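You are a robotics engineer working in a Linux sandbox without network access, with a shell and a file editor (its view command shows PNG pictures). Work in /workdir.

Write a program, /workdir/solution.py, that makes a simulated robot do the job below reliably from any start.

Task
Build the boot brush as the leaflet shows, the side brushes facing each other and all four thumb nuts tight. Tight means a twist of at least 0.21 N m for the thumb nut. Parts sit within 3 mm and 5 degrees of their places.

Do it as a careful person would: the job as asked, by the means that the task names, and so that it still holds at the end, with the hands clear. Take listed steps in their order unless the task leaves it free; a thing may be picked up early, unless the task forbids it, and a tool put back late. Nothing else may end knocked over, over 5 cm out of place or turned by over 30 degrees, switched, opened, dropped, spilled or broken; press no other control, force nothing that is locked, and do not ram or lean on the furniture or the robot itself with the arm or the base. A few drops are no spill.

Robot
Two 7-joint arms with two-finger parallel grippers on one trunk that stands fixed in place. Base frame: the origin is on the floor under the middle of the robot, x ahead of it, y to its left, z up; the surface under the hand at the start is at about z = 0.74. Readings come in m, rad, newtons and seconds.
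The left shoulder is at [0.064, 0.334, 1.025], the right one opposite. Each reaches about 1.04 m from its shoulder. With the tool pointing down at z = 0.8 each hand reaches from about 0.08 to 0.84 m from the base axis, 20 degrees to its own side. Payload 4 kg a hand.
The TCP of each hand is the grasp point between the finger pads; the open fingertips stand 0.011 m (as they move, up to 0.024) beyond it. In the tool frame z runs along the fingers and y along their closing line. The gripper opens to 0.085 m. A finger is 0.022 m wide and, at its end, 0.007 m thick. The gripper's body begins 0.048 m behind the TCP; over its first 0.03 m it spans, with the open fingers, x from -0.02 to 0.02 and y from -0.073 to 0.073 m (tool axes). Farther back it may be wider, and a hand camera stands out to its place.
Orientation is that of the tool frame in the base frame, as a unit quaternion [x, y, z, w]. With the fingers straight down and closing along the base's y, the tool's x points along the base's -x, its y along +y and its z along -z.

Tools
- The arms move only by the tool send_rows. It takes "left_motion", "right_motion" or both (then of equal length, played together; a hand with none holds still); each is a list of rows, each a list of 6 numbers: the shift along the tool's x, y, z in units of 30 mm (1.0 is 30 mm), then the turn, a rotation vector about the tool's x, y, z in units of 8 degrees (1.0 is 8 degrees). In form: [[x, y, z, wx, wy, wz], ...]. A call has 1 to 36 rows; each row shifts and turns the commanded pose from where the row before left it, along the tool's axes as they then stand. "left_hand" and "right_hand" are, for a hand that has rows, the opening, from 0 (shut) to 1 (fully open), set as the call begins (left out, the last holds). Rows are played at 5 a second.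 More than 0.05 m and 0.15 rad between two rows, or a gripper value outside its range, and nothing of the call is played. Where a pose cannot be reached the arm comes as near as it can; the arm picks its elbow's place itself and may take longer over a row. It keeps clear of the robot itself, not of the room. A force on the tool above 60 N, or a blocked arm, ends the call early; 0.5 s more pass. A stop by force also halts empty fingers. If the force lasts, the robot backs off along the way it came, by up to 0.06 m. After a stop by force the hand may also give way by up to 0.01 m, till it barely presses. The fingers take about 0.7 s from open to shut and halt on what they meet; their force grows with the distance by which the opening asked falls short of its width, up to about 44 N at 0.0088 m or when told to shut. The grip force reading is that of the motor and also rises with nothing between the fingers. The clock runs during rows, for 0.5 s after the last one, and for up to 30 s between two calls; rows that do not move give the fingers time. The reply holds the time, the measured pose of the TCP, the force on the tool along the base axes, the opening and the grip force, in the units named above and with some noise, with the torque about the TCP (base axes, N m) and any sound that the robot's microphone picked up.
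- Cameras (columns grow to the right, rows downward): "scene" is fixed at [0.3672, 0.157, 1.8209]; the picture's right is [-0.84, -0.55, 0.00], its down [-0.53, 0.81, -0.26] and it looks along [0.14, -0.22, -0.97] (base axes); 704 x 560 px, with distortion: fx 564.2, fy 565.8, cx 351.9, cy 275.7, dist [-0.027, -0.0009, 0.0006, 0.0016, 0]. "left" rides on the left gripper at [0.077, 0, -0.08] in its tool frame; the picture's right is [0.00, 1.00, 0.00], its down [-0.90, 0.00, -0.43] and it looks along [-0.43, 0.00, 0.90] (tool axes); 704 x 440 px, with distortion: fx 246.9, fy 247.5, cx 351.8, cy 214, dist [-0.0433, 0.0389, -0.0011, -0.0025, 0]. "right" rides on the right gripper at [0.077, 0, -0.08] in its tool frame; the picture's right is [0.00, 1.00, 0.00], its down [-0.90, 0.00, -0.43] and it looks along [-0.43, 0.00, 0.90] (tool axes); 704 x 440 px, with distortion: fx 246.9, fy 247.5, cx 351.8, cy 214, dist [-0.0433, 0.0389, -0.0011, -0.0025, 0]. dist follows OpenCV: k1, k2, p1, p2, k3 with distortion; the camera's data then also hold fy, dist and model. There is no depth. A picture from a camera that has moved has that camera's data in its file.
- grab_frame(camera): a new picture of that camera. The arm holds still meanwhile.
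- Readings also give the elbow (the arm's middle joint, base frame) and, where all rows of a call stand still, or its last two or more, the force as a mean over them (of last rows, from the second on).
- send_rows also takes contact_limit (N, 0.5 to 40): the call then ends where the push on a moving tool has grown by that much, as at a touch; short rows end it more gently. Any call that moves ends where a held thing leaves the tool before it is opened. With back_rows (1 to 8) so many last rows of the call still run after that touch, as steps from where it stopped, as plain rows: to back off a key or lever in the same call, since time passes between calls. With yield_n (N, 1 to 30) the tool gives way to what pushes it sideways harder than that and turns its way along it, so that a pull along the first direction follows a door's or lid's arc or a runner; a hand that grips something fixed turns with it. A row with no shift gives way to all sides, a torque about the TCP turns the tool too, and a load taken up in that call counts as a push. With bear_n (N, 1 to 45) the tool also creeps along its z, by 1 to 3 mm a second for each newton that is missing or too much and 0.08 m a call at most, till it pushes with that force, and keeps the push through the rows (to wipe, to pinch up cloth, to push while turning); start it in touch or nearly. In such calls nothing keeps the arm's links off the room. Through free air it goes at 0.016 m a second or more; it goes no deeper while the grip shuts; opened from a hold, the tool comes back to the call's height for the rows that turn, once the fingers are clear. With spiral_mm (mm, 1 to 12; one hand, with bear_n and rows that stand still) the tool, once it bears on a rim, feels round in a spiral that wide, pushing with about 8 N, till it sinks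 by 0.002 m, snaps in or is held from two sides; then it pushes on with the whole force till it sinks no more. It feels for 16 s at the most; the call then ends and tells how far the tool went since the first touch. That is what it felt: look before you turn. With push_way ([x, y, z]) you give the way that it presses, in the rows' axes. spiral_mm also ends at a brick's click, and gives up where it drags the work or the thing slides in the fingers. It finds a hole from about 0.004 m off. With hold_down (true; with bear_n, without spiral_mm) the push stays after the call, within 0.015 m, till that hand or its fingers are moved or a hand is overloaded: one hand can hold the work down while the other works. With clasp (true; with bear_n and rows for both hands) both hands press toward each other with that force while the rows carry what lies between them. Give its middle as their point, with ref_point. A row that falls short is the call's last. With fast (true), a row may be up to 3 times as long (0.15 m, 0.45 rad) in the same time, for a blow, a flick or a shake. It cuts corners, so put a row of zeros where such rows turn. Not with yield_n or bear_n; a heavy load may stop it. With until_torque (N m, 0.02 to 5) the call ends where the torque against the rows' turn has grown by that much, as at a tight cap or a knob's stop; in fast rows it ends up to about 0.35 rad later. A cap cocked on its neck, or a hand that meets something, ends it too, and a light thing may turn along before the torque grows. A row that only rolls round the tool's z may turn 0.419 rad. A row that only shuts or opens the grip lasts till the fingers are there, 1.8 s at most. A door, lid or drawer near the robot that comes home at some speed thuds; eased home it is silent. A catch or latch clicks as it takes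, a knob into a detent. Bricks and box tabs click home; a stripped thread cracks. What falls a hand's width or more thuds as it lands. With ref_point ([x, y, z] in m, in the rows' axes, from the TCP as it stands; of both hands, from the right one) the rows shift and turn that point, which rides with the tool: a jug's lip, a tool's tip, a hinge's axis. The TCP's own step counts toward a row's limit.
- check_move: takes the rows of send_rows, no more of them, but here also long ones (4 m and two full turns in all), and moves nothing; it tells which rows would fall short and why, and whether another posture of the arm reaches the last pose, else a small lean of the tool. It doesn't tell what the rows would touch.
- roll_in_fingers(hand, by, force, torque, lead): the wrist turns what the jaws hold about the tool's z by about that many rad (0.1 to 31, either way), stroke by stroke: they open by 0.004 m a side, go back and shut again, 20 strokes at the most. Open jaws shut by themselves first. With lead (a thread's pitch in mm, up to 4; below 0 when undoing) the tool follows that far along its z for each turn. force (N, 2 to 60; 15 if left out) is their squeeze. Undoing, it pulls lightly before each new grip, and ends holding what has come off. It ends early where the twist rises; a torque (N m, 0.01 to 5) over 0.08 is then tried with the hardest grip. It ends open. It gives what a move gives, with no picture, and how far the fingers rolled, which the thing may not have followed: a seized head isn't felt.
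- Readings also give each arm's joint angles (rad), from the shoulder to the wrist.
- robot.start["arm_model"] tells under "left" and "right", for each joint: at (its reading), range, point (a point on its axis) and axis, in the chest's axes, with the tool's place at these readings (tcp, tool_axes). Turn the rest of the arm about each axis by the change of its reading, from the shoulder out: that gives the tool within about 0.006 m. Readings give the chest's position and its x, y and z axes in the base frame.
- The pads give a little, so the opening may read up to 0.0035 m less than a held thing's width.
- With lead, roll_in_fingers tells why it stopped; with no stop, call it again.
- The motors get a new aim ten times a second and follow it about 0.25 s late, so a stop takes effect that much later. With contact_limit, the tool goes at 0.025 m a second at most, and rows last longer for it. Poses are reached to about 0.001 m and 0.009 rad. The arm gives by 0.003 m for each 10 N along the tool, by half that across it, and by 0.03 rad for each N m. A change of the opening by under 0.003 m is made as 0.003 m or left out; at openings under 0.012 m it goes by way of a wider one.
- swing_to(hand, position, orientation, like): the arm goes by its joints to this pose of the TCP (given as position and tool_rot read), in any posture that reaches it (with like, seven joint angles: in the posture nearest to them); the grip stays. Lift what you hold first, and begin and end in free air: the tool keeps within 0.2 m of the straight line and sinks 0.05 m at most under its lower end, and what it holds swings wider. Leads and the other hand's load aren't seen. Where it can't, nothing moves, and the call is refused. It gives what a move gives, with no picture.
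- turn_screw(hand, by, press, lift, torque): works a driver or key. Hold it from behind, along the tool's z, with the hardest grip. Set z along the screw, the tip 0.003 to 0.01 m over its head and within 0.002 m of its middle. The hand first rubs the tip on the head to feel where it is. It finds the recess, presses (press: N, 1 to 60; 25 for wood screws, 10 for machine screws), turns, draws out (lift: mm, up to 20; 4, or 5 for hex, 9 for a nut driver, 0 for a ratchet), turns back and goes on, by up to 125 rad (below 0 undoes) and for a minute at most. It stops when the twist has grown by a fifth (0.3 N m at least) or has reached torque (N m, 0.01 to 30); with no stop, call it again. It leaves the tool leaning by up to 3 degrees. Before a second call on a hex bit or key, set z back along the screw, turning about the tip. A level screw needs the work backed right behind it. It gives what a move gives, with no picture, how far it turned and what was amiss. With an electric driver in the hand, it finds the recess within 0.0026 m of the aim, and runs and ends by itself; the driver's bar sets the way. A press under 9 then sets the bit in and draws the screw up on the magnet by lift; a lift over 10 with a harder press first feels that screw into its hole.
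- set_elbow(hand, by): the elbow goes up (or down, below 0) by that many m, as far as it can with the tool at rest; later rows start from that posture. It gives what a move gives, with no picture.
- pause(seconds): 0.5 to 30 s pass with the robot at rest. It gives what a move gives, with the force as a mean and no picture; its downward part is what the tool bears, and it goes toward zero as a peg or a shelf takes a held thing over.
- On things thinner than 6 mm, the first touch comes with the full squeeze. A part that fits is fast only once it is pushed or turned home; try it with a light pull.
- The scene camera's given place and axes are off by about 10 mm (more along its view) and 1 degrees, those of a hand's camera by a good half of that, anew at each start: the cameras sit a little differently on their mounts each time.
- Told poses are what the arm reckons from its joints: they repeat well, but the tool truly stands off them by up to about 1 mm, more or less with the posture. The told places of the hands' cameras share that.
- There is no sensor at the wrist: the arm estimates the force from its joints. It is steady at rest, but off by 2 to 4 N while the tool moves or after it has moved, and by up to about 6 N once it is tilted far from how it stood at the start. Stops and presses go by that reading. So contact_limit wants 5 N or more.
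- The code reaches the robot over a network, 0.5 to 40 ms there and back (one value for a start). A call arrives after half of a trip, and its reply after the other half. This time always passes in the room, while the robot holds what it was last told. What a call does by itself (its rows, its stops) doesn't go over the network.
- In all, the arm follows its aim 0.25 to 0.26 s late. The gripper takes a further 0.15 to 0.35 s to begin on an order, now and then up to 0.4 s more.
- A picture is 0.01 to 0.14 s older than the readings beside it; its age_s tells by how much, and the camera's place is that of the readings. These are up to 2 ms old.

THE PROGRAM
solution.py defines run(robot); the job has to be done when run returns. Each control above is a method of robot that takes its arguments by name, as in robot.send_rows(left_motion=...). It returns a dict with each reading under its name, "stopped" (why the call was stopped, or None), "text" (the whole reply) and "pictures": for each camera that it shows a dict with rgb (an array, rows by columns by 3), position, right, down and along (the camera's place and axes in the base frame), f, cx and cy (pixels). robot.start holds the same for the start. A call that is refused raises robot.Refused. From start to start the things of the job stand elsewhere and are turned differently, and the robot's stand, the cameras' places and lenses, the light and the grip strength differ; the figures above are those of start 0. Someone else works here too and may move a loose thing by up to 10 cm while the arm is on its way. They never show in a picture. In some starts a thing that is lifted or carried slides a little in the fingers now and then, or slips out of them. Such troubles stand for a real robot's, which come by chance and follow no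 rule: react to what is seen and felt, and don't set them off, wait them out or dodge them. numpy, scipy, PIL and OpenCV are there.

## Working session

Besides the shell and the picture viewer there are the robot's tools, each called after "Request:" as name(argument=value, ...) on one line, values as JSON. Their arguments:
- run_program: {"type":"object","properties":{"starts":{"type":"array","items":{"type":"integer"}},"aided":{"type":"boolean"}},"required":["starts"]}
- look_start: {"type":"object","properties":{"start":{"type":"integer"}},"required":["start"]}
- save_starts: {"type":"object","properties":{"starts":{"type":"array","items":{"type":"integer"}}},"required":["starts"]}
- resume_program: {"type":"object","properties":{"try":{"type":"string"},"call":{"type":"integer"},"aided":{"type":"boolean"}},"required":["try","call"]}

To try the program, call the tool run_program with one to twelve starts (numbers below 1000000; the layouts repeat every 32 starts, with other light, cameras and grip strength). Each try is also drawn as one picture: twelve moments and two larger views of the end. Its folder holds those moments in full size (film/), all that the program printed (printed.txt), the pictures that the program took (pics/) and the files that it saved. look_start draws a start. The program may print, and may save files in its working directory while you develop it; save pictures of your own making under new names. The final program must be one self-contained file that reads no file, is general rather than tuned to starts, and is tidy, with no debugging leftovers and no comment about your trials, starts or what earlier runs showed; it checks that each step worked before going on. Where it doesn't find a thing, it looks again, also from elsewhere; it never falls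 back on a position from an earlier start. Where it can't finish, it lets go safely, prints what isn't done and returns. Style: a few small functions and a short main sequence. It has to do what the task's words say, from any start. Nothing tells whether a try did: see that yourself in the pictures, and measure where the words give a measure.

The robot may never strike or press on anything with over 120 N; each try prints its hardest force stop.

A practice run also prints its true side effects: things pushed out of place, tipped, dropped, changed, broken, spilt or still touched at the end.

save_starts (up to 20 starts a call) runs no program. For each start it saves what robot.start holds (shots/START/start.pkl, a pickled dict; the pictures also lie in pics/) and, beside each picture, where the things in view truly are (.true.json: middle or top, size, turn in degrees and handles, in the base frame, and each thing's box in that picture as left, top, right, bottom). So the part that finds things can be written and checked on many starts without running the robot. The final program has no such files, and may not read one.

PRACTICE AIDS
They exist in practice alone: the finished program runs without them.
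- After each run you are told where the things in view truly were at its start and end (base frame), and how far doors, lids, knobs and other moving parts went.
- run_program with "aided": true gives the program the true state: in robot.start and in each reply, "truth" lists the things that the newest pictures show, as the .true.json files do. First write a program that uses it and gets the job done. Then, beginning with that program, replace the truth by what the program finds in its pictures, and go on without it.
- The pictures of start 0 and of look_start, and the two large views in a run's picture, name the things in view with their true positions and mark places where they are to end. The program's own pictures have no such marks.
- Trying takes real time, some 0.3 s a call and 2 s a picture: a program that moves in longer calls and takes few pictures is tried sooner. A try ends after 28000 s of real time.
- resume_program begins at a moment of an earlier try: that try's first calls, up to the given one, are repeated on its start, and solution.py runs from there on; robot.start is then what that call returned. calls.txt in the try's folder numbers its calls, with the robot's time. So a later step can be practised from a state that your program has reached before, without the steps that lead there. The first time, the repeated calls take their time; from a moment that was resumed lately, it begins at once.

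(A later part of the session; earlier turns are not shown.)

Request:
run_program(starts=[200,201,202,203,204,205,206,207,208,209,210,211], aided=true)

```text
start 200: the program ran to its end; ended at 214 s after 83 calls; force stops 0; side effects: none; picture: runs/021_start200/film.png
truly, at the start (base frame, m): boot brush base middle [0.676, 0.003, 0.79], turned 96.0 degrees; sole brush middle [0.623, 0.45, 0.759], turned 56.0 degrees; sole brush middle [0.57, 0.264, 0.759], turned -68.0 degrees; sole brush middle [0.766, 0.336, 0.759], turned 31.0 degrees; mud bar middle [0.873, 0.227, 0.771], turned -71.0 degrees; side brush middle [0.721, 0.207, 0.76], turned -90.0 degrees; side brush middle [0.726, -0.211, 0.76], turned 78.0 degrees; post spacer middle [0.755, -0.338, 0.757], turned 23.0 degrees; post spacer middle [0.605, -0.452, 0.757], turned -148.0 degrees; post spacer middle [0.628, -0.296, 0.757], turned 30.0 degrees; post spacer middle [0.737, -0.289, 0.757], turned 154.0 degrees; thumb nut middle [0.683, -0.366, 0.748], turned -28.0 degrees; thumb nut middle [0.599, -0.198, 0.748], turned 37.0 degrees; thumb nut middle [0.889, -0.018, 0.748], turned -11.0 degrees; thumb nut middle [1.007, -0.305, 0.748], turned -57.0 degrees
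truly, at the end (base frame, m): boot brush base middle [0.608, 0.019, 0.79], turned 90.0 degrees; sole brush middle [0.623, 0.45, 0.759], turned 56.0 degrees; sole brush middle [0.57, 0.264, 0.759], turned -68.0 degrees; sole brush middle [0.766, 0.336, 0.759], turned 31.0 degrees; mud bar middle [0.873, 0.227, 0.771], turned -71.0 degrees; side brush middle [0.721, 0.207, 0.76], turned -90.0 degrees; side brush middle [0.726, -0.211, 0.76], turned 78.0 degrees; post spacer middle [0.755, -0.338, 0.757], turned 23.0 degrees; post spacer middle [0.605, -0.452, 0.757], turned -148.0 degrees; post spacer middle [0.628, -0.296, 0.757], turned 30.0 degrees; post spacer middle [0.737, -0.289, 0.757], turned 154.0 degrees; thumb nut middle [0.683, -0.366, 0.748], turned -28.0 degrees; thumb nut middle [0.599, -0.198, 0.748], turned 37.0 degrees; thumb nut middle [0.889, -0.018, 0.748], turned -11.0 degrees; thumb nut middle [1.007, -0.305, 0.748], turned -57.0 degrees

start 201: the program ran to its end; ended at 593 s after 327 calls; force stops 0; side effects: none; picture: runs/021_start201/film.png
truly, at the start (base frame, m): boot brush base middle [0.598, 0.0, 0.79], turned -90.0 degrees; sole brush middle [0.45, 0.204, 0.759], turned -48.0 degrees; sole brush middle [0.547, 0.327, 0.759], turned -84.0 degrees; sole brush middle [0.648, 0.423, 0.759], turned -119.0 degrees; mud bar middle [0.755, 0.271, 0.771], turned -62.0 degrees; side brush middle [0.611, 0.206, 0.76], turned -90.0 degrees; side brush middle [0.665, -0.222, 0.76], turned -115.0 degrees; post spacer middle [0.762, 0.036, 0.757], turned 178.0 degrees; post spacer middle [0.578, -0.342, 0.757], turned 166.0 degrees; post spacer middle [0.833, -0.246, 0.757], turned 138.0 degrees; post spacer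 middle [0.769, -0.343, 0.757], turned -67.0 degrees; thumb nut middle [0.431, -0.242, 0.748], turned -93.0 degrees; thumb nut middle [0.431, -0.14, 0.748], turned -180.0 degrees; thumb nut middle [0.534, -0.449, 0.748], turned -70.0 degrees; thumb nut middle [0.506, -0.173, 0.748], turned 159.0 degrees; bar block middle [0.755, 0.271, 0.753], turned 28.0 degrees
truly, at the end (base frame, m): boot brush base middle [0.598, 0.0, 0.79], turned -90.0 degrees; sole brush middle [0.617, 0.0, 0.773], turned -90.0 degrees; sole brush middle [0.555, 0.0, 0.773], turned -90.0 degrees; sole brush middle [0.674, -0.002, 0.78], turned 97.0 degrees; mud bar middle [0.755, 0.271, 0.771], turned -62.0 degrees; side brush middle [0.611, 0.206, 0.76], turned -90.0 degrees; side brush middle [0.665, -0.222, 0.76], turned -115.0 degrees; post spacer middle [0.762, 0.036, 0.757], turned 178.0 degrees; post spacer middle [0.578, -0.342, 0.757], turned 166.0 degrees; post spacer middle [0.833, -0.246, 0.757], turned 138.0 degrees; post spacer middle [0.769, -0.343, 0.757], turned -67.0 degrees; thumb nut middle [0.431, -0.242, 0.748], turned -93.0 degrees; thumb nut middle [0.431, -0.14, 0.748], turned -180.0 degrees; thumb nut middle [0.534, -0.449, 0.748], turned -70.0 degrees; thumb nut middle [0.506, -0.173, 0.748], turned 159.0 degrees

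start 202: the program ran to its end; ended at 113 s after 45 calls; force stops 0; side effects: none; picture: runs/021_start202/film.png
truly, at the start (base frame, m): boot brush base middle [0.63, 0.089, 0.79], turned -1.0 degrees; sole brush middle [0.434, 0.43, 0.759], turned -160.0 degrees; sole brush middle [0.577, 0.386, 0.759], turned -164.0 degrees; sole brush middle [0.837, 0.353, 0.759], turned -68.0 degrees; mud bar middle [0.68, 0.368, 0.771], turned -86.0 degrees; side brush middle [0.564, 0.273, 0.76], turned 94.0 degrees; side brush middle [0.663, -0.142, 0.76], turned 84.0 degrees; post spacer middle [0.423, -0.064, 0.757], turned 121.0 degrees; post spacer middle [0.675, -0.3, 0.757], turned 164.0 degrees; post spacer middle [0.508, -0.289, 0.757], turned 84.0 degrees; post spacer middle [0.385, -0.004, 0.757], turned -119.0 degrees; thumb nut middle [0.539, -0.401, 0.748], turned -105.0 degrees; thumb nut middle [0.481, -0.177, 0.748], turned -17.0 degrees; thumb nut middle [0.578, -0.32, 0.748], turned -71.0 degrees; thumb nut middle [0.521, -0.122, 0.748], turned 91.0 degrees; bar block middle [0.68, 0.368, 0.753], turned 4.0 degrees
truly, at the end (base frame, m): boot brush base middle [0.629, 0.089, 0.79], turned 0.0 degrees; sole brush middle [0.434, 0.43, 0.759], turned -160.0 degrees; sole brush middle [0.577, 0.386, 0.759], turned -164.0 degrees; sole brush middle [0.837, 0.353, 0.759], turned -68.0 degrees; mud bar middle [0.68, 0.368, 0.771], turned -86.0 degrees; side brush middle [0.564, 0.273, 0.76], turned 94.0 degrees; side brush middle [0.663, -0.142, 0.76], turned 84.0 degrees; post spacer middle [0.423, -0.064, 0.757], turned 121.0 degrees; post spacer middle [0.675, -0.3, 0.757], turned 164.0 degrees; post spacer middle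 [0.508, -0.289, 0.757], turned 84.0 degrees; post spacer middle [0.385, -0.004, 0.757], turned -119.0 degrees; thumb nut middle [0.539, -0.401, 0.748], turned -105.0 degrees; thumb nut middle [0.481, -0.177, 0.748], turned -17.0 degrees; thumb nut middle [0.578, -0.32, 0.748], turned -71.0 degrees; thumb nut middle [0.521, -0.122, 0.748], turned 91.0 degrees; bar block middle [0.68, 0.368, 0.753], turned 4.0 degrees

start 203: the program ran to its end; ended at 415 s after 247 calls; force stops 0; side effects: none; picture: runs/021_start203/film.png
truly, at the start (base frame, m): boot brush base middle [0.598, 0.05, 0.79], turned -90.0 degrees; sole brush middle [0.616, 0.33, 0.759], turned 74.0 degrees; sole brush middle [0.817, 0.354, 0.759], turned -97.0 degrees; sole brush middle [0.535, 0.496, 0.759], turned -154.0 degrees; mud bar middle [0.728, 0.384, 0.771], turned -85.0 degrees; side brush middle [0.605, 0.222, 0.76], turned -92.0 degrees; side brush middle [0.513, -0.134, 0.76], turned -96.0 degrees; post spacer middle [0.671, -0.295, 0.757], turned -41.0 degrees; post spacer middle [0.757, -0.342, 0.757], turned 109.0 degrees; post spacer middle [0.467, -0.313, 0.757], turned 163.0 degrees; post spacer middle [0.506, -0.23, 0.757], turned -171.0 degrees; thumb nut middle [0.66, -0.2, 0.748], turned 134.0 degrees; thumb nut middle [0.52, -0.352, 0.748], turned -66.0 degrees; thumb nut middle [0.725, -0.129, 0.748], turned -108.0 degrees; thumb nut middle [0.731, -0.229, 0.748], turned 120.0 degrees; bar block middle [0.728, 0.384, 0.753], turned 5.0 degrees
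truly, at the end (base frame, m): boot brush base middle [0.598, 0.05, 0.79], turned -90.0 degrees; sole brush middle [0.555, 0.05, 0.773], turned 90.0 degrees; sole brush middle [0.679, 0.05, 0.773], turned -90.0 degrees; sole brush middle [0.617, 0.051, 0.773], turned 89.0 degrees; mud bar middle [0.503, 0.05, 0.777], turned -90.0 degrees; side brush middle [0.605, 0.222, 0.76], turned -92.0 degrees; side brush middle [0.513, -0.134, 0.76], turned -96.0 degrees; post spacer middle [0.671, -0.295, 0.757], turned -41.0 degrees; post spacer middle [0.757, -0.342, 0.757], turned 109.0 degrees; post spacer middle [0.467, -0.313, 0.757], turned 163.0 degrees; post spacer middle [0.506, -0.23, 0.757], turned -171.0 degrees; thumb nut middle [0.66, -0.2, 0.748], turned 134.0 degrees; thumb nut middle [0.52, -0.352, 0.748], turned -66.0 degrees; thumb nut middle [0.725, -0.129, 0.748], turned -108.0 degrees; thumb nut middle [0.731, -0.229, 0.748], turned 120.0 degrees; bar block middle [0.726, 0.384, 0.753], turned 5.0 degrees

start 204: the program ran to its end; ended at 788 s after 463 calls; force stops 0; side effects: none; picture: runs/021_start204/film.png
truly, at the start (base frame, m): boot brush base middle [0.53, 0.098, 0.79], turned -90.0 degrees; sole brush middle [0.484, 0.518, 0.759], turned -87.0 degrees; sole brush middle [0.425, 0.324, 0.759], turned -87.0 degrees; sole brush middle [0.607, 0.45, 0.759], turned -61.0 degrees; mud bar middle [0.776, 0.348, 0.771], turned -118.0 degrees; side brush middle [0.588, 0.296, 0.76], turned 86.0 degrees; side brush middle [0.577, -0.117, 0.76], turned 91.0 degrees; post spacer middle [0.446, -0.193, 0.757], turned -42.0 degrees; post spacer middle [0.783, -0.179, 0.757], turned -26.0 degrees; post spacer middle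 [0.369, 0.039, 0.757], turned 18.0 degrees; post spacer middle [0.404, -0.337, 0.757], turned -172.0 degrees; thumb nut middle [0.485, -0.247, 0.748], turned -78.0 degrees; thumb nut middle [0.803, -0.047, 0.748], turned -121.0 degrees; thumb nut middle [0.57, -0.222, 0.748], turned -73.0 degrees; thumb nut middle [0.531, -0.362, 0.748], turned 135.0 degrees; bar block middle [0.776, 0.348, 0.753], turned -28.0 degrees
truly, at the end (base frame, m): boot brush base middle [0.53, 0.098, 0.79], turned -90.0 degrees; sole brush middle [0.487, 0.098, 0.773], turned 90.0 degrees; sole brush middle [0.611, 0.098, 0.773], turned -90.0 degrees; sole brush middle [0.549, 0.098, 0.773], turned -91.0 degrees; mud bar middle [0.434, 0.098, 0.777], turned -90.0 degrees; side brush middle [0.542, 0.012, 0.809], turned 90.0 degrees; side brush middle [0.541, 0.183, 0.809], turned -90.0 degrees; post spacer middle [0.482, 0.198, 0.771], turned -8.0 degrees; post spacer middle [0.602, 0.197, 0.772], turned 14.0 degrees; post spacer middle [0.481, -0.002, 0.771], turned 12.0 degrees; post spacer middle [0.601, -0.002, 0.772], turned -104.0 degrees; thumb nut middle [0.482, 0.198, 0.838], turned -142.0 degrees; thumb nut middle [0.602, 0.198, 0.844], turned 77.0 degrees; thumb nut middle [0.601, -0.002, 0.844], turned 138.0 degrees; thumb nut middle [0.481, -0.002, 0.844], turned 14.0 degrees

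start 205: the program ran to its end; ended at 258 s after 138 calls; force stops 0; side effects: bb bar is still touched; picture: runs/021_start205/film.png
truly, at the start (base frame, m): boot brush base middle [0.638, 0.024, 0.79], turned 103.0 degrees; sole brush middle [0.516, 0.294, 0.759], turned -92.0 degrees; sole brush middle [0.582, 0.278, 0.759], turned -84.0 degrees; sole brush middle [0.551, 0.412, 0.759], turned 18.0 degrees; mud bar middle [0.691, 0.282, 0.771], turned -60.0 degrees; side brush middle [0.429, 0.343, 0.76], turned -4.0 degrees; side brush middle [0.607, -0.266, 0.76], turned -149.0 degrees; post spacer middle [0.724, -0.447, 0.757], turned 19.0 degrees; post spacer middle [0.653, -0.383, 0.757], turned 167.0 degrees; post spacer middle [0.757, -0.198, 0.757], turned 20.0 degrees; post spacer middle [0.8, -0.366, 0.757], turned 18.0 degrees; thumb nut middle [0.463, -0.456, 0.748], turned 80.0 degrees; thumb nut middle [0.414, -0.253, 0.748], turned -24.0 degrees; thumb nut middle [0.458, 0.038, 0.748], turned -38.0 degrees; thumb nut middle [0.813, -0.237, 0.748], turned -107.0 degrees
truly, at the end (base frame, m): boot brush base middle [0.616, 0.033, 0.79], turned 96.0 degrees; sole brush middle [0.537, 0.025, 0.773], turned -84.0 degrees; sole brush middle [0.66, 0.037, 0.773], turned -84.0 degrees; sole brush middle [0.598, 0.031, 0.773], turned -84.0 degrees; mud bar middle [0.419, 0.471, 1.02], turned 4.0 degrees; side brush middle [0.429, 0.343, 0.76], turned -4.0 degrees; side brush middle [0.607, -0.266, 0.76], turned -149.0 degrees; post spacer middle [0.724, -0.447, 0.757], turned 19.0 degrees; post spacer middle [0.653, -0.383, 0.757], turned 167.0 degrees; post spacer middle [0.757, -0.198, 0.757], turned 20.0 degrees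; post spacer middle [0.8, -0.366, 0.757], turned 18.0 degrees; thumb nut middle [0.463, -0.456, 0.748], turned 80.0 degrees; thumb nut middle [0.414, -0.253, 0.748], turned -24.0 degrees; thumb nut middle [0.458, 0.038, 0.748], turned -38.0 degrees; thumb nut middle [0.813, -0.237, 0.748], turned -107.0 degrees; bar block middle [0.69, 0.281, 0.753], turned 30.0 degrees

start 206: the program ran to its end; ended at 863 s after 559 calls; force stops 0; side effects: none; picture: runs/021_start206/film.png
truly, at the start (base frame, m): boot brush base middle [0.568, -0.052, 0.79], turned -83.0 degrees; sole brush middle [0.465, 0.283, 0.759], turned 93.0 degrees; sole brush middle [0.526, 0.279, 0.759], turned -96.0 degrees; sole brush middle [0.589, 0.262, 0.759], turned -85.0 degrees; mud bar middle [0.663, 0.319, 0.771], turned -88.0 degrees; side brush middle [0.559, 0.138, 0.76], turned 86.0 degrees; side brush middle [0.525, -0.267, 0.76], turned -103.0 degrees; post spacer middle [0.412, -0.378, 0.757], turned 88.0 degrees; post spacer middle [0.397, -0.441, 0.757], turned -143.0 degrees; post spacer middle [0.764, -0.232, 0.757], turned 101.0 degrees; post spacer middle [0.387, -0.177, 0.757], turned 49.0 degrees; thumb nut middle [0.756, -0.058, 0.748], turned -168.0 degrees; thumb nut middle [0.673, -0.425, 0.748], turned -113.0 degrees; thumb nut middle [0.596, -0.386, 0.748], turned 71.0 degrees; thumb nut middle [0.708, -0.255, 0.748], turned 80.0 degrees; bar block middle [0.663, 0.319, 0.753], turned 2.0 degrees
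truly, at the end (base frame, m): boot brush base middle [0.568, -0.052, 0.79], turned -83.0 degrees; sole brush middle [0.525, -0.057, 0.773], turned -83.0 degrees; sole brush middle [0.648, -0.042, 0.773], turned -83.0 degrees; sole brush middle [0.587, -0.05, 0.773], turned 97.0 degrees; mud bar middle [0.474, -0.062, 0.791], turned -82.0 degrees; side brush middle [0.59, -0.135, 0.809], turned 97.0 degrees; side brush middle [0.57, 0.035, 0.809], turned -83.0 degrees; post spacer middle [0.508, 0.042, 0.772], turned 137.0 degrees; post spacer middle [0.651, -0.142, 0.771], turned -112.0 degrees; post spacer middle [0.627, 0.057, 0.772], turned 3.0 degrees; post spacer middle [0.532, -0.157, 0.771], turned 60.0 degrees; thumb nut middle [0.756, -0.058, 0.748], turned -168.0 degrees; thumb nut middle [0.532, -0.157, 0.844], turned 102.0 degrees; thumb nut middle [0.508, 0.042, 0.844], turned -61.0 degrees; thumb nut middle [0.651, -0.142, 0.844], turned -88.0 degrees; bar block middle [0.661, 0.319, 0.753], turned 2.0 degrees

start 207: the program ran to its end; ended at 641 s after 419 calls; force stops 0; side effects: none; picture: runs/021_start207/film.png
truly, at the start (base frame, m): boot brush base middle [0.562, -0.099, 0.79], turned -17.0 degrees; sole brush middle [0.443, 0.327, 0.759], turned 49.0 degrees; sole brush middle [0.554, 0.233, 0.759], turned -119.0 degrees; sole brush middle [0.421, 0.165, 0.759], turned 80.0 degrees; mud bar middle [0.744, 0.147, 0.771], turned -89.0 degrees; side brush middle [0.561, 0.097, 0.76], turned -92.0 degrees; side brush middle [0.558, -0.35, 0.76], turned -89.0 degrees; post spacer middle [0.375, -0.123, 0.757], turned 40.0 degrees; post spacer middle [0.428, -0.419, 0.757], turned -4.0 degrees; post spacer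 middle [0.575, -0.472, 0.757], turned 143.0 degrees; post spacer middle [0.528, -0.453, 0.757], turned -153.0 degrees; thumb nut middle [0.452, -0.487, 0.748], turned 88.0 degrees; thumb nut middle [0.627, -0.446, 0.748], turned 177.0 degrees; thumb nut middle [0.397, -0.479, 0.748], turned 111.0 degrees; thumb nut middle [0.731, -0.341, 0.748], turned -48.0 degrees
truly, at the end (base frame, m): boot brush base middle [0.562, -0.099, 0.79], turned -17.0 degrees; sole brush middle [0.55, -0.141, 0.773], turned -17.0 degrees; sole brush middle [0.587, -0.023, 0.773], turned -17.0 degrees; sole brush middle [0.568, -0.081, 0.773], turned -18.0 degrees; mud bar middle [0.534, -0.19, 0.777], turned -17.0 degrees; side brush middle [0.647, -0.113, 0.809], turned 162.0 degrees; side brush middle [0.484, -0.063, 0.809], turned -17.0 degrees; post spacer middle [0.679, -0.06, 0.772], turned -2.0 degrees; post spacer middle [0.643, -0.175, 0.771], turned -151.0 degrees; post spacer middle [0.452, -0.115, 0.771], turned -118.0 degrees; thumb nut middle [0.452, -0.115, 0.844], turned -26.0 degrees; thumb nut middle [0.627, -0.446, 0.748], turned 177.0 degrees; thumb nut middle [0.643, -0.175, 0.844], turned -21.0 degrees; thumb nut middle [0.731, -0.341, 0.748], turned -48.0 degrees

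start 208: the program ran to its end; ended at 633 s after 356 calls; force stops 0; side effects: none; picture: runs/021_start208/film.png
truly, at the start (base frame, m): boot brush base middle [0.559, 0.021, 0.79], turned 1.0 degrees; sole brush middle [0.492, 0.355, 0.759], turned -147.0 degrees; sole brush middle [0.775, 0.113, 0.759], turned 103.0 degrees; sole brush middle [0.697, 0.349, 0.759], turned -54.0 degrees; mud bar middle [0.663, 0.222, 0.771], turned -52.0 degrees; side brush middle [0.504, 0.22, 0.76], turned -79.0 degrees; side brush middle [0.578, -0.182, 0.76], turned -101.0 degrees; post spacer middle [0.729, -0.033, 0.757], turned -174.0 degrees; post spacer middle [0.647, -0.278, 0.757], turned -94.0 degrees; post spacer middle [0.518, -0.353, 0.757], turned 144.0 degrees; post spacer middle [0.72, -0.205, 0.757], turned -3.0 degrees; thumb nut middle [0.796, -0.347, 0.748], turned 84.0 degrees; thumb nut middle [0.813, -0.084, 0.748], turned 79.0 degrees; thumb nut middle [0.612, -0.36, 0.748], turned 174.0 degrees; thumb nut middle [0.686, -0.336, 0.748], turned 3.0 degrees; bar block middle [0.663, 0.222, 0.753], turned 38.0 degrees
truly, at the end (base frame, m): boot brush base middle [0.559, 0.021, 0.79], turned 1.0 degrees; sole brush middle [0.559, 0.039, 0.773], turned -179.0 degrees; sole brush middle [0.557, 0.101, 0.773], turned -178.0 degrees; sole brush middle [0.561, -0.023, 0.773], turned 2.0 degrees; mud bar middle [0.682, 0.048, 0.756], turned -27.0 degrees; side brush middle [0.504, 0.22, 0.76], turned -79.0 degrees; side brush middle [0.578, -0.182, 0.76], turned -101.0 degrees; post spacer middle [0.729, -0.033, 0.757], turned -174.0 degrees; post spacer middle [0.647, -0.278, 0.757], turned -94.0 degrees; post spacer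 middle [0.518, -0.353, 0.757], turned 144.0 degrees; post spacer middle [0.72, -0.205, 0.757], turned -3.0 degrees; thumb nut middle [0.796, -0.347, 0.748], turned 84.0 degrees; thumb nut middle [0.813, -0.084, 0.748], turned 79.0 degrees; thumb nut middle [0.612, -0.36, 0.748], turned 174.0 degrees; thumb nut middle [0.686, -0.336, 0.748], turned 3.0 degrees

start 209: the program ran to its end; ended at 56 s after 23 calls; force stops 0; side effects: none; picture: runs/021_start209/film.png
truly, at the start (base frame, m): boot brush base middle [0.601, -0.005, 0.79], turned 167.0 degrees; sole brush middle [0.428, 0.28, 0.759], turned -75.0 degrees; sole brush middle [0.646, 0.319, 0.759], turned -93.0 degrees; sole brush middle [0.392, 0.142, 0.759], turned -91.0 degrees; mud bar middle [0.789, 0.311, 0.771], turned -108.0 degrees; side brush middle [0.622, 0.196, 0.76], turned -90.0 degrees; side brush middle [0.553, -0.186, 0.76], turned -89.0 degrees; post spacer middle [0.496, -0.362, 0.757], turned 119.0 degrees; post spacer middle [0.388, -0.055, 0.757], turned -159.0 degrees; post spacer middle [0.384, -0.233, 0.757], turned -12.0 degrees; post spacer middle [0.626, -0.248, 0.757], turned -110.0 degrees; thumb nut middle [0.58, -0.427, 0.748], turned -35.0 degrees; thumb nut middle [0.631, -0.36, 0.748], turned -70.0 degrees; thumb nut middle [0.438, -0.434, 0.748], turned 29.0 degrees; thumb nut middle [0.409, -0.283, 0.748], turned -101.0 degrees
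truly, at the end (base frame, m): boot brush base middle [0.601, -0.005, 0.79], turned 167.0 degrees; sole brush middle [0.428, 0.28, 0.759], turned -75.0 degrees; sole brush middle [0.646, 0.319, 0.759], turned -93.0 degrees; sole brush middle [0.392, 0.142, 0.759], turned -91.0 degrees; mud bar middle [0.789, 0.311, 0.771], turned -108.0 degrees; side brush middle [0.622, 0.196, 0.76], turned -90.0 degrees; side brush middle [0.553, -0.186, 0.76], turned -89.0 degrees; post spacer middle [0.496, -0.362, 0.757], turned 119.0 degrees; post spacer middle [0.388, -0.055, 0.757], turned -159.0 degrees; post spacer middle [0.384, -0.233, 0.757], turned -12.0 degrees; post spacer middle [0.626, -0.248, 0.757], turned -110.0 degrees; thumb nut middle [0.58, -0.427, 0.748], turned -35.0 degrees; thumb nut middle [0.631, -0.36, 0.748], turned -70.0 degrees; thumb nut middle [0.438, -0.434, 0.748], turned 29.0 degrees; thumb nut middle [0.409, -0.283, 0.748], turned -101.0 degrees

start 210: the program ran to its end; ended at 158 s after 80 calls; force stops 0; side effects: bb sole1 is still touched; picture: runs/021_start210/film.png
truly, at the start (base frame, m): boot brush base middle [0.543, -0.068, 0.79], turned -87.0 degrees; sole brush middle [0.431, 0.244, 0.759], turned -3.0 degrees; sole brush middle [0.525, 0.278, 0.759], turned -90.0 degrees; sole brush middle [0.606, 0.314, 0.759], turned -62.0 degrees; mud bar middle [0.752, 0.222, 0.771], turned -118.0 degrees; side brush middle [0.595, 0.119, 0.76], turned -99.0 degrees; side brush middle [0.547, -0.453, 0.76], turned 108.0 degrees; post spacer middle [0.582, -0.267, 0.757], turned 40.0 degrees; post spacer middle [0.64, -0.274, 0.757], turned -48.0 degrees; post spacer middle [0.716, -0.055, 0.757],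 turned 88.0 degrees; post spacer middle [0.359, -0.246, 0.757], turned 179.0 degrees; thumb nut middle [0.481, -0.274, 0.748], turned -77.0 degrees; thumb nut middle [0.41, -0.284, 0.748], turned 101.0 degrees; thumb nut middle [0.391, -0.187, 0.748], turned -97.0 degrees; thumb nut middle [0.643, -0.329, 0.748], turned -163.0 degrees
truly, at the end (base frame, m): boot brush base middle [0.543, -0.068, 0.79], turned -87.0 degrees; sole brush middle [0.598, -0.064, 0.772], turned -85.0 degrees; sole brush middle [0.42, 0.471, 1.045], turned 4.0 degrees; sole brush middle [0.5, -0.07, 0.773], turned -87.0 degrees; mud bar middle [0.752, 0.222, 0.771], turned -118.0 degrees; side brush middle [0.595, 0.119, 0.76], turned -99.0 degrees; side brush middle [0.547, -0.453, 0.76], turned 108.0 degrees; post spacer middle [0.582, -0.267, 0.757], turned 40.0 degrees; post spacer middle [0.64, -0.274, 0.757], turned -48.0 degrees; post spacer middle [0.716, -0.055, 0.757], turned 88.0 degrees; post spacer middle [0.359, -0.246, 0.757], turned 179.0 degrees; thumb nut middle [0.481, -0.274, 0.748], turned -77.0 degrees; thumb nut middle [0.41, -0.284, 0.748], turned 101.0 degrees; thumb nut middle [0.391, -0.187, 0.748], turned -97.0 degrees; thumb nut middle [0.643, -0.329, 0.748], turned -163.0 degrees

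start 211: the program ran to its end; ended at 907 s after 590 calls; force stops 0; side effects: none; picture: runs/021_start211/film.png
truly, at the start (base frame, m): boot brush base middle [0.548, 0.1, 0.79], turned -90.0 degrees; sole brush middle [0.443, 0.316, 0.759], turned -58.0 degrees; sole brush middle [0.728, 0.189, 0.759], turned 111.0 degrees; sole brush middle [0.49, 0.486, 0.759], turned -76.0 degrees; mud bar middle [0.679, 0.449, 0.771], turned -59.0 degrees; side brush middle [0.594, 0.313, 0.76], turned -76.0 degrees; side brush middle [0.482, -0.069, 0.76], turned -89.0 degrees; post spacer middle [0.591, -0.264, 0.757], turned -119.0 degrees; post spacer middle [0.405, -0.139, 0.757], turned -53.0 degrees; post spacer middle [0.496, -0.179, 0.757], turned -131.0 degrees; post spacer middle [0.46, -0.317, 0.757], turned -109.0 degrees; thumb nut middle [0.716, -0.168, 0.748], turned -7.0 degrees; thumb nut middle [0.528, -0.348, 0.748], turned -73.0 degrees; thumb nut middle [0.738, 0.002, 0.748], turned 162.0 degrees; thumb nut middle [0.559, -0.176, 0.748], turned -26.0 degrees
truly, at the end (base frame, m): boot brush base middle [0.548, 0.1, 0.79], turned -90.0 degrees; sole brush middle [0.567, 0.1, 0.773], turned -90.0 degrees; sole brush middle [0.629, 0.1, 0.773], turned 90.0 degrees; sole brush middle [0.505, 0.1, 0.773], turned -90.0 degrees; mud bar middle [0.453, 0.1, 0.777], turned -90.0 degrees; side brush middle [0.561, 0.015, 0.809], turned 90.0 degrees; side brush middle [0.561, 0.185, 0.809], turned -90.0 degrees; post spacer middle [0.62, 0.2, 0.771], turned -120.0 degrees; post spacer middle [0.5, 0.0, 0.771], turned -43.0 degrees; post spacer middle [0.5, 0.201, 0.771], turned -157.0 degrees; post spacer middle [0.62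, 0.0, 0.772], turned -89.0 degrees; thumb nut middle [0.5, 0.0, 0.844], turned -148.0 degrees; thumb nut middle [0.62, 0.0, 0.844], turned 134.0 degrees; thumb nut middle [0.379, 0.02, 0.748], turned -135.0 degrees; thumb nut middle [0.5, 0.2, 0.844], turned 180.0 degrees; bar block middle [0.678, 0.449, 0.753], turned 30.0 degrees
```

```bash
cd /workdir/runs; for d in 021_*; do echo "=== $d $(tail -1 $d/log.txt)"; grep -E "^(Setback|Not done|The boot|Traceback)" $d/log.txt | cut -c1-150 | uniq -c; done
```

```text
=== 021_start200 END sim 213.8 real 270.52843022346497
      1 Not done: the base did not come nearer.
=== 021_start201 END sim 592.8 real 662.4201829433441
      1 Setback: the sole brush is not where it was.
      1 Setback: the left arm was stopped on its way: stopped in row 25 (left hand): the held thing left the tool; the commanded pose is now the measured one.
      7 Setback: no sole brush is to be seen.
      1 Not done: a sole brush could not be fitted.
=== 021_start202 END sim 112.6 real 165.48599076271057
      1 Not done: the base did not come nearer.
=== 021_start203 END sim 415.0 real 560.4187393188477
      1 Setback: the sole brush does not keep still.
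      8 Setback: the spacer does not keep still.
      1 Not done: a spacer could not be fitted.
=== 021_start204 END sim 787.8 real 1116.56068277359
      1 Setback: the spacer does not keep still.
      2 Setback: the thumb nut does not keep still.
      1 Setback: the right arm was stopped on its way: stopped in row 8 (right hand): the held thing left the tool; the commanded pose is now the measured one
      2 Setback: the thumb nut does not keep still.
      1 Setback: the thumb nut is not where it was.
      3 Setback: the thumb nut does not keep still.
      1 The boot brush is built.
=== 021_start205 END sim 258.0 real 348.072829246521
      1 Setback: the sole brush is not where it was.
      1 Setback: the mud bar does not sit in the fingers as it should.
      1 Not done: still holding.
=== 021_start206 END sim 863.3 real 1137.2759265899658
      5 Setback: the spacer does not keep still.
     16 Setback: the thumb nut does not keep still.
      1 Not done: a thumb nut could not be fitted.
=== 021_start207 END sim 641.3 real 877.9221134185791
     13 Setback: the thumb nut does not keep still.
      1 Not done: a thumb nut could not be fitted.
=== 021_start208 END sim 633.4 real 725.6331634521484
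      1 Setback: the sole brush is not where it was.
      1 Setback: the left arm was stopped on its way: stopped in row 10 (left hand): the held thing left the tool; the commanded pose is now the measured one.
      7 Setback: no mud bar is to be seen.
      1 Not done: a mud bar could not be fitted.
=== 021_start209 END sim 56.0 real 77.9215579032898
      1 Not done: the right camera could not be calibrated.
=== 021_start210 END sim 157.8 real 254.33433032035828
      1 Setback: the left arm fell short of its goal.
      1 Not done: still holding.
=== 021_start211 END sim 906.6 real 1210.5160932540894
      1 Setback: the sole brush is not where it was.
     11 Setback: the spacer does not keep still.
     11 Setback: the thumb nut does not keep still.
      1 Not done: a thumb nut could not be fitted.
```

```bash
cd /workdir/runs; tail -n +22 021_start204/log.txt | cut -c1-230 | sed -n '22,100p'
```

```text
  observe [v17 cpu0.1] sure 1 of 14
  approach [v17 cpu0.6] left sole brush at [606.8  450.54 740.  ] h118.97 s0.00 lean 0 off [-0.    0.   26.78] seating True goal [547.78  97.76 753.7 ] h89.74 s0.00 cost 0.03 true-est [ 0.2  -0.54 -0.5 ] yaw -61.0 tilt 0
    #40 t97 l 2  p[606.6 450.3 816. ] w52.4 F[-0.8 -1.4  0.9]    
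    #41 t99 l 3 {'contact_limit': 10} p[607.  450.5 767.7] w52.4 F[-0.4 -1.   1. ]    
    #42 t101 l 5 {'left_hand': 0.0} p[607.1 450.5 767.8] w36.0 F[-0.2 -1.   1. ]    
    #43 t105 l 15  p[545.4  97.6 881.5] w36.0 F[-0.7 -1.   0.2]    
  check_load [v18 cpu0.0] sole brush slid(tool axes) [ 0.29  0.13 -0.73] [-0.01 -2.88  0.11] edges 0.61 true-est [ 0.71 -0.72 -6.96] yaw -91.0 tilt 0
  aim [v18 cpu0.2] seat moved [0.03 0.01 0.05] [0.03 0.01 0.04] edges 0.88
    #45 t106 l 4  p[547.7  98.8 797.2] w36.0 F[1.4 1.4 0. ]    
  check_load [v19 cpu0.0] sole brush slid(tool axes) [ 0.78  0.12 -0.23] [ 0.01 -2.75 -0.2 ] edges 0.81 true-est [ 0.56 -0.12 -6.92] yaw -90.0 tilt 2
  aim [v19 cpu0.2] seat moved [0.12 0.32 0.11] [ 0.04 -0.01  0.02] edges 0.78
    #47 t107 l 2  p[548.6 100.4 795.5] w36.0 F[ 0.5  4.5 -0.2]    
    #48 t108 l 2  p[548.2 100.4 792.6] w36.0 F[1.1 5.9 1.4]    
    #49 t110 l 7 {'contact_limit': 22} p[548.7  99.  787.2] w36.0 F[0.  1.4 1. ] STOP stopped in row 6 (left hand): the force on the tool changed by as much as was asked; the commanded pose now lies on the row's line, as far along
  press_home [v19 cpu0.0] above 7.6
    #50 t123 l 5 {'bear_n': 12, 'spiral_mm': 3} p[547.4  98.9 786.7] w36.0 F[0.9 0.9 0. ] STOP stopped in row 5 (left hand): it sank and bears again, or is held from two sides; the commanded pose is now the measured one   
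    #51 t125 l 6 {'contact_limit': 22} p[547.5  98.8 786.5] w36.0 F[0.5 0.6 0.6] STOP stopped in row 5 (left hand): the force on the tool changed by as much as was asked; the commanded pose now lies on the row's line, as far along
    #52 t126 l 2  p[547.9  98.8 798.6] w36.0 F[ 0.3 -0.6 -1.1]    
  check_load [v20 cpu0.0] sole brush slid(tool axes) [0.98 0.14 0.68] [-0.01 -1.19  0.07] edges 0.5 true-est [ 0.52  0.12 -6.77] yaw -91.0 tilt 1
  aim [v20 cpu0.2] seat moved [-0.36 -0.14 -0.  ] [ 0.01 -0.04 -0.  ] edges 0.83
    #54 t127 l 2  p[547.6  99.8 794.8] w36.0 F[ 0.3  0.6 -1.7]    
    #55 t128 l 2  p[547.9  99.6 792.8] w36.0 F[ 0.2 -0.4 -0.5]    
    #56 t130 l 7 {'contact_limit': 22} p[548.5  99.4 786.4] w36.0 F[-0.3 -0.1  0. ] STOP stopped in row 7 (left hand): the force on the tool changed by as much as was asked; the commanded pose now lies on the row's line, as far al
  press_home [v20 cpu0.0] above 6.2
    #57 t147 l 5 {'bear_n': 12, 'spiral_mm': 3} p[548.3 100.8 785.8] w36.0 F[-1.5 -0.5  7.3]    
    #58 t148 l 5 {'contact_limit': 22} p[548.6 100.8 785.6] w36.0 F[ 0.8 -1.3  0.2] STOP stopped in row 5 (left hand): the force on the tool changed by as much as was asked; the commanded pose now lies on the row's line, as far al
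    #59 t149 l 2  p[548.5 100.1 798.7] w36.0 F[ 2.2 -0.9 -1.2]    
  check_load [v21 cpu0.0] sole brush slid(tool axes) [-0.48 -0.03  2.51] [ 0.01  1.21 -0.01] edges 0.86 true-est [ 0.87 -1.07 -2.41] yaw -90.0 tilt 1
  aim [v21 cpu0.2] seat moved [ 0.41  0.07 -0.12] [ 0.02 -0.02  0.01] edges 0.85
    #61 t150 l 2  p[547.7  99.5 797.7] w36.0 F[ 1.9 -1.1 -0.6]    
    #62 t151 l 2  p[548.1  99.4 794.9] w36.0 F[ 2.  -1.2 -0.3]    
    #63 t153 l 7 {'contact_limit': 22} p[548.4  99.5 785.6] w36.0 F[ 1.  -0.8  1.7] STOP stopped in row 7 (left hand): the force on the tool changed by as much as was asked; the commanded pose now lies on the row's line, as far al
  press_home [v21 cpu0.0] above 3.0
    #64 t155 l 5 {'left_hand': 0.518} p[548.4  99.5 785.6] w44.5 F[ 1.4 -1.2  0.7]    
    #65 t156 l 4  p[548.6 100.3 882.2] w44.5 F[ 0.8 -0.5  0.9]    
== sole brush [-62.    0.   13.7]
  choose_plan [v21 cpu0.2] left sole brush at [481.67 517.69 740.  ] h95.70 s0.00 lean 0 off [-0.    0.   26.78] seating True goal [485.76  98.03 753.7 ] h89.78 s0.00 cost 0.21
    #66 t163 l 28 {'left_hand': 0.612} p[481.9 517.1 880.7] w52.4 F[ 0.7 -0.9 -0.2]    
  observe [v22 cpu0.1] sure 1 of 13
    #68 t164 l 3 {'left_hand': 0.612} p[485.7 517.7 816.8] w52.4 F[ 0.8 -0.5  0.3]    
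  observe [v23 cpu0.1] sure 1 of 13
  approach [v23 cpu0.6] left sole brush at [485.1  517.39 740.  ] h93.39 s0.00 lean 0 off [-0.    0.   26.78] seating True goal [485.76  98.03 753.7 ] h89.78 s0.00 cost 0.21 true-est [-1.1   0.61 -0.5 ] yaw -87.0 tilt 0
    #70 t165 l 2  p[485.1 516.2 817.2] w52.4 F[ 0.8 -0.7  0.7]    
    #71 t168 l 3 {'contact_limit': 10} p[485.6 517.7 765.8] w52.4 F[ 0.7 -0.7  0.2]    
    #72 t170 l 5 {'left_hand': 0.0} p[485.4 518.2 766. ] w36.0 F[ 0.9 -1.1  0.1]    
    #73 t176 l 29  p[486.2  97.3 882.4] w36.0 F[-0.2  0.2 -0.5]    
  check_load [v24 cpu0.0] sole brush slid(tool axes) [0.03 0.23 0.2 ] [-0.03 -2.23  0.16] edges 0.83 true-est [0.04 0.45 1.07] yaw 90.0 tilt 1
  aim [v24 cpu0.2] seat moved [ 0.03 -0.05 -0.43] [ 0.08  0.01 -0.05] edges 0.88
    #75 t178 l 4  p[485.6  98.8 798.6] w36.0 F[ 1.  -1.8 -1.3]    
  check_load [v25 cpu0.0] sole brush slid(tool axes) [ 0.1  -0.01 -0.31] [-0.01 -0.25  0.05] edges 0.84 true-est [0.71 0.29 0.56] yaw 90.0 tilt 2
  aim [v25 cpu0.2] seat moved [0.07 0.12 0.23] [-0.   -0.07  0.  ] edges 0.75
    #77 t179 l 2  p[486.3  97.7 795.9] w36.0 F[ 0.5 -1.4 -1.1]    
    #78 t180 l 2  p[485.8  98.6 792.5] w36.0 F[ 0.7 -1.8 -0.9]    
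    #79 t182 l 7 {'contact_limit': 22} p[486.4  98.1 779.6] w36.0 F[-2.9  1.6 17.5]    
  press_home [v25 cpu0.0] above -0.5
    #80 t184 l 5 {'left_hand': 0.518} p[486.3  98.1 779.6] w43.9 F[ 0.2 -1.4  0.6]    
    #81 t186 l 4  p[485.9  98.1 873.3] w43.9 F[ 1.  -0.2  0.3]    
== sole brush [62.   0.  13.7]
  choose_plan [v25 cpu0.8] left sole brush at [423.16 323.17 740.  ] h92.85 s0.00 lean 15 off [-4.34  0.   28.81] seating False goal [ 420. -100.  740.] h120.00 s0.00 cost 0.32
    #82 t189 l 10 {'left_hand': 0.612} p[423.4 318.7 882.9] w52.0 F[ 0.6 -0.3  0.1]    
  observe [v26 cpu0.1] sure 2 of 12 MOVED side brush [ 3.99 -4.16  1.41] [-6.    0.   -0.03]
    #84 t190 l 3 {'left_hand': 0.612} p[424.2 319.4 818.2] w52.0 F[ 1.1 -1.6  0.6]    
  observe [v27 cpu0.0] sure 1 of 12
  approach [v27 cpu0.6] left sole brush at [423.71 324.06 740.  ] h93.18 s0.00 lean 15 off [-4.34  0.   28.81] seating False goal [ 420. -100.  740.] h120.00 s0.00 cost 0.15 true-est [ 1.29 -0.06 -0.5 ] yaw -87.0 tilt 0
    #86 t192 l 2  p[424.4 320.2 819. ] w52.0 F[ 0.5 -1.   0.3]    
    #87 t194 l 3 {'contact_limit': 10} p[422.8 319.7 768.6] w52.0 F[ 0.2 -0.4  1.4]    
    #88 t196 l 5 {'left_hand': 0.0} p[423.1 319.4 768.8] w36.0 F[ 0.7 -0.2  1.2]    
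    #89 t200 l 17  p[ 423.  -102.5  885.8] w36.0 F[ 0.5 -0.2  0.8]    
  check_load [v28 cpu0.0] sole brush slid(tool axes) [ 0.65  0.08 -0.94] [-0.01 -3.24 -0.07] edges 0.89 true-est [ 0.07  0.11 -0.48] yaw -60.0 tilt 0
    #91 t202 l 4  p[ 422.6 -103.6  783.5] w36.0 F[ 0.1 -0.5 -0.1]    
    #92 t203 l 9 {'contact_limit': 7} p[ 422.4 -102.9  771.2] w36.0 F[ 0.3 -0.9  0.5] STOP stopped in row 7 (left hand): the force on the tool changed by as much as was asked; the commanded pose now lies on the row's line, as far 
    #93 t205 l 5 {'left_hand': 0.518} p[ 422.  -103.   771.8] w44.5 F[ 0.3 -0.6  0.7]    
    #94 t207 l 4  p[ 422.2 -102.9  883.4] w44.5 F[ 0.1 -1.2  1.6]    
  choose_plan [v28 cpu0.1] left sole brush at [ 420. -100.  740.] h120.00 s0.00 lean 0 off [-0.    0.   26.78] seating True goal [609.78  97.47 753.7 ] h89.73 s0.00 cost 0.17
    #95 t209 l 5 {'left_hand': 0.612} p[ 420.5 -100.3  880.6] w52.4 F[ 0.7 -0.5  0.5]    
  observe [v29 cpu0.1] sure 4 of 12
    #97 t210 l 3 {'left_hand': 0.612} p[417.3 -99.2 816.4] w52.4 F[ 0.9 -0.8  1.1]    
  observe [v30 cpu0.1] sure 2 of 12
  approach [v30 cpu0.6] left sole brush at [420.06 -99.56 740.  ] h119.42 s0.00 lean 0 off [-0.    0.   26.78] seating True goal [609.78  97.47 753.7 ] h89.73 s0.00 cost 0.17 true-est [ 0.94 -0.44 -0.5 ] yaw -60.0 tilt 0
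```

```bash
cd /workdir/runs; sed -i 's/; the commanded pose[^$]*$//; s/stopped in row/row/; s/the force on the tool changed by as much as was asked/contact/' 021_*/log.txt; grep -n -B14 "spacer does not keep still" 021_start203/log.txt | cut -c1-200 | head -40; grep -n -B12 "sole brush does not keep still" 021_start203/log.txt | cut -c1-200 | head -16
```

```text
177-    #141 t290 l 3  p[501.8  51.4 871.8] w12.0 F[-0.8 -2.2  0.3]    
178-== spacer [ -66.9 -100.    13.7]
179-  choose_plan [v42 cpu0.4] right spacer at [ 505.47 -230.95  740.  ] h-0.35 s0.00 lean 0 off [-0.    0.   46.97] seating True goal [549.49 -49.67 753.7 ] h-135.13 s0.00 cost 0.15
180-    #142 t294 l 16  p[ 422.   470.2 1049.8] w12.0 F[-0.3 -0.9 -0.9]    
181-    #143 t297 r 12 {'right_hand': 0.447} p[ 506.5 -230.7  880.4] w37.7 F[-0.2 -0.7 -2.5]    
182-  observe [v43 cpu0.1] sure 4 of 11
183-    #145 t299 r 3 {'right_hand': 0.447} p[ 505.  -232.1  837.2] w37.7 F[-1.2 -1.2  0.6]    
184-  observe [v44 cpu0.2] sure 4 of 11
185-    #147 t301 r 6 {'right_hand': 0.447} p[ 506.1 -230.7  836.9] w37.7 F[ 0.  -0.3 -1.2]    
186-  observe [v45 cpu0.1] sure 4 of 11
187-    #149 t303 r 6 {'right_hand': 0.447} p[ 505.7 -231.8  837.4] w37.7 F[-0.3 -1.5 -1.1]    
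188-  observe [v46 cpu0.1] sure 4 of 11
189-    #151 t305 r 7 {'right_hand': 0.447} p[ 506.2 -231.   836.6] w37.7 F[-1.5 -1.2 -1. ]    
190-  observe [v47 cpu0.2] sure 4 of 11
191:  approach SETBACK the spacer does not keep still
192:Setback: the spacer does not keep still.
--
194-    #153 t307 r 3  p[ 506.4 -231.7  881.3] w37.7 F[-0.4 -1.6  0.9]    
195-    #154 t309 r 5 {'right_hand': 1.0} p[ 506.4 -231.6  881.3] w85.2 F[-0.2 -1.5  0.8]    
196-  observe [v48 cpu0.1] sure 5 of 11
197-  choose_plan [v48 cpu0.3] right spacer at [ 505.74 -231.42  740.  ] h5.34 s0.00 lean 0 off [-0.    0.   46.97] seating True goal [549.49 -49.67 753.7 ] h-135.13 s0.00 cost 0.15
198-    #156 t312 r 5 {'right_hand': 0.447} p[ 505.5 -231.9  881.3] w37.7 F[-0.4  0.3 -1.8]    
199-  observe [v49 cpu0.1] sure 4 of 11
200-    #158 t314 r 3 {'right_hand': 0.447} p[ 505.6 -230.7  836.2] w37.7 F[ 0.3 -1.2 -0.4]    
201-  observe [v50 cpu0.1] sure 3 of 11
202-    #160 t315 r 2 {'right_hand': 0.447} p[ 506.8 -231.5  837.5] w37.7 F[ 0.3  0.  -2.4]    
203-  observe [v51 cpu0.1] sure 4 of 11
204-    #162 t316 r 2 {'right_hand': 0.447} p[ 505.7 -231.3  837.1] w37.7 F[-0.8  0.1 -1.1]    
205-  observe [v52 cpu0.1] sure 3 of 11 MOVED side brush [7.   0.21 0.02] [-0.   -0.    0.03]
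206-    #164 t318 r 6 {'right_hand': 0.447} p[ 505.5 -231.2  836.7] w37.7 F[-0.1 -0.3 -0.3]    
207-  observe [v53 cpu0.2] sure 4 of 11 MOVED side brush [-7.13 -0.03 -0.  ] [ 0.    0.   -0.02]
208:  approach SETBACK the spacer does not keep still
209:Setback: the spacer does not keep still.
--
211-    #166 t320 r 3  p[ 505.8 -231.5  881.1] w37.7 F[-1.4 -2.3 -1.2]    
212-    #167 t322 r 5 {'right_hand': 1.0} p[ 506.  -231.5  881.3] w85.2 F[-1.4 -2.2 -1.3]    
213-  observe [v54 cpu0.2] sure 5 of 11
214-  choose_plan [v54 cpu0.4] right spacer at [ 670.89 -296.57  740.  ] h-1.36 s0.00 lean 0 off [-0.    0.   46.97] seating True goal [549.49 -49.67 753.7 ] h-135.13 s0.00 cost 0.15
215-    #169 t326 r 8 {'right_hand': 0.447} p[ 670.2 -297.4  880.2] w38.4 F[-1.1 -0.1 -0.4]    
216-  observe [v55 cpu0.2] sure 7 of 11
80-== sole brush [-62.    0.   13.7]
81-  choose_plan [v21 cpu0.1] left sole brush at [614.75 322.84 740.  ] h73.50 s0.00 lean 0 off [-0.    0.   26.78] seating True goal [554.78  50.4  753.7 ] h89.97 s0.00 cost 0.21
82-    #68 t155 l 11 {'left_hand': 0.612} p[615.6 322.3 882.3] w52.1 F[-1.  -1.  -0.1]    
83-  observe [v22 cpu0.1] sure 3 of 13 MOVED sole brush [ 8.75 -0.    0.  ] [ 0.    0.   -0.92]
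84-    #70 t161 l 28 {'left_hand': 0.612} p[617.1 331.4 815.6] w52.1 F[-0.6  0.2  1.2]    
85-  observe [v23 cpu0.1] sure 1 of 13
86-    #72 t168 l 29 {'left_hand': 0.612} p[614.8 327.2 816.5] w52.1 F[ 1.2 -0.9  1.2]    
87-  observe [v24 cpu0.1] sure 1 of 13
88-    #74 t175 l 29 {'left_hand': 0.612} p[617.6 331.9 816.5] w52.1 F[-0.1 -0.9  1.7]    
89-  observe [v25 cpu0.1] sure 1 of 13 MOVED sole brush [-4.96  0.76  0.  ] [0.   0.   1.12]
90-    #76 t181 l 29 {'left_hand': 0.612} p[616.  327.1 816.9] w52.1 F[-0.6 -1.3  2.1]    
91-  observe [v26 cpu0.1] sure 2 of 13
92:  approach SETBACK the sole brush does not keep still
93:Setback: the sole brush does not keep still.
```

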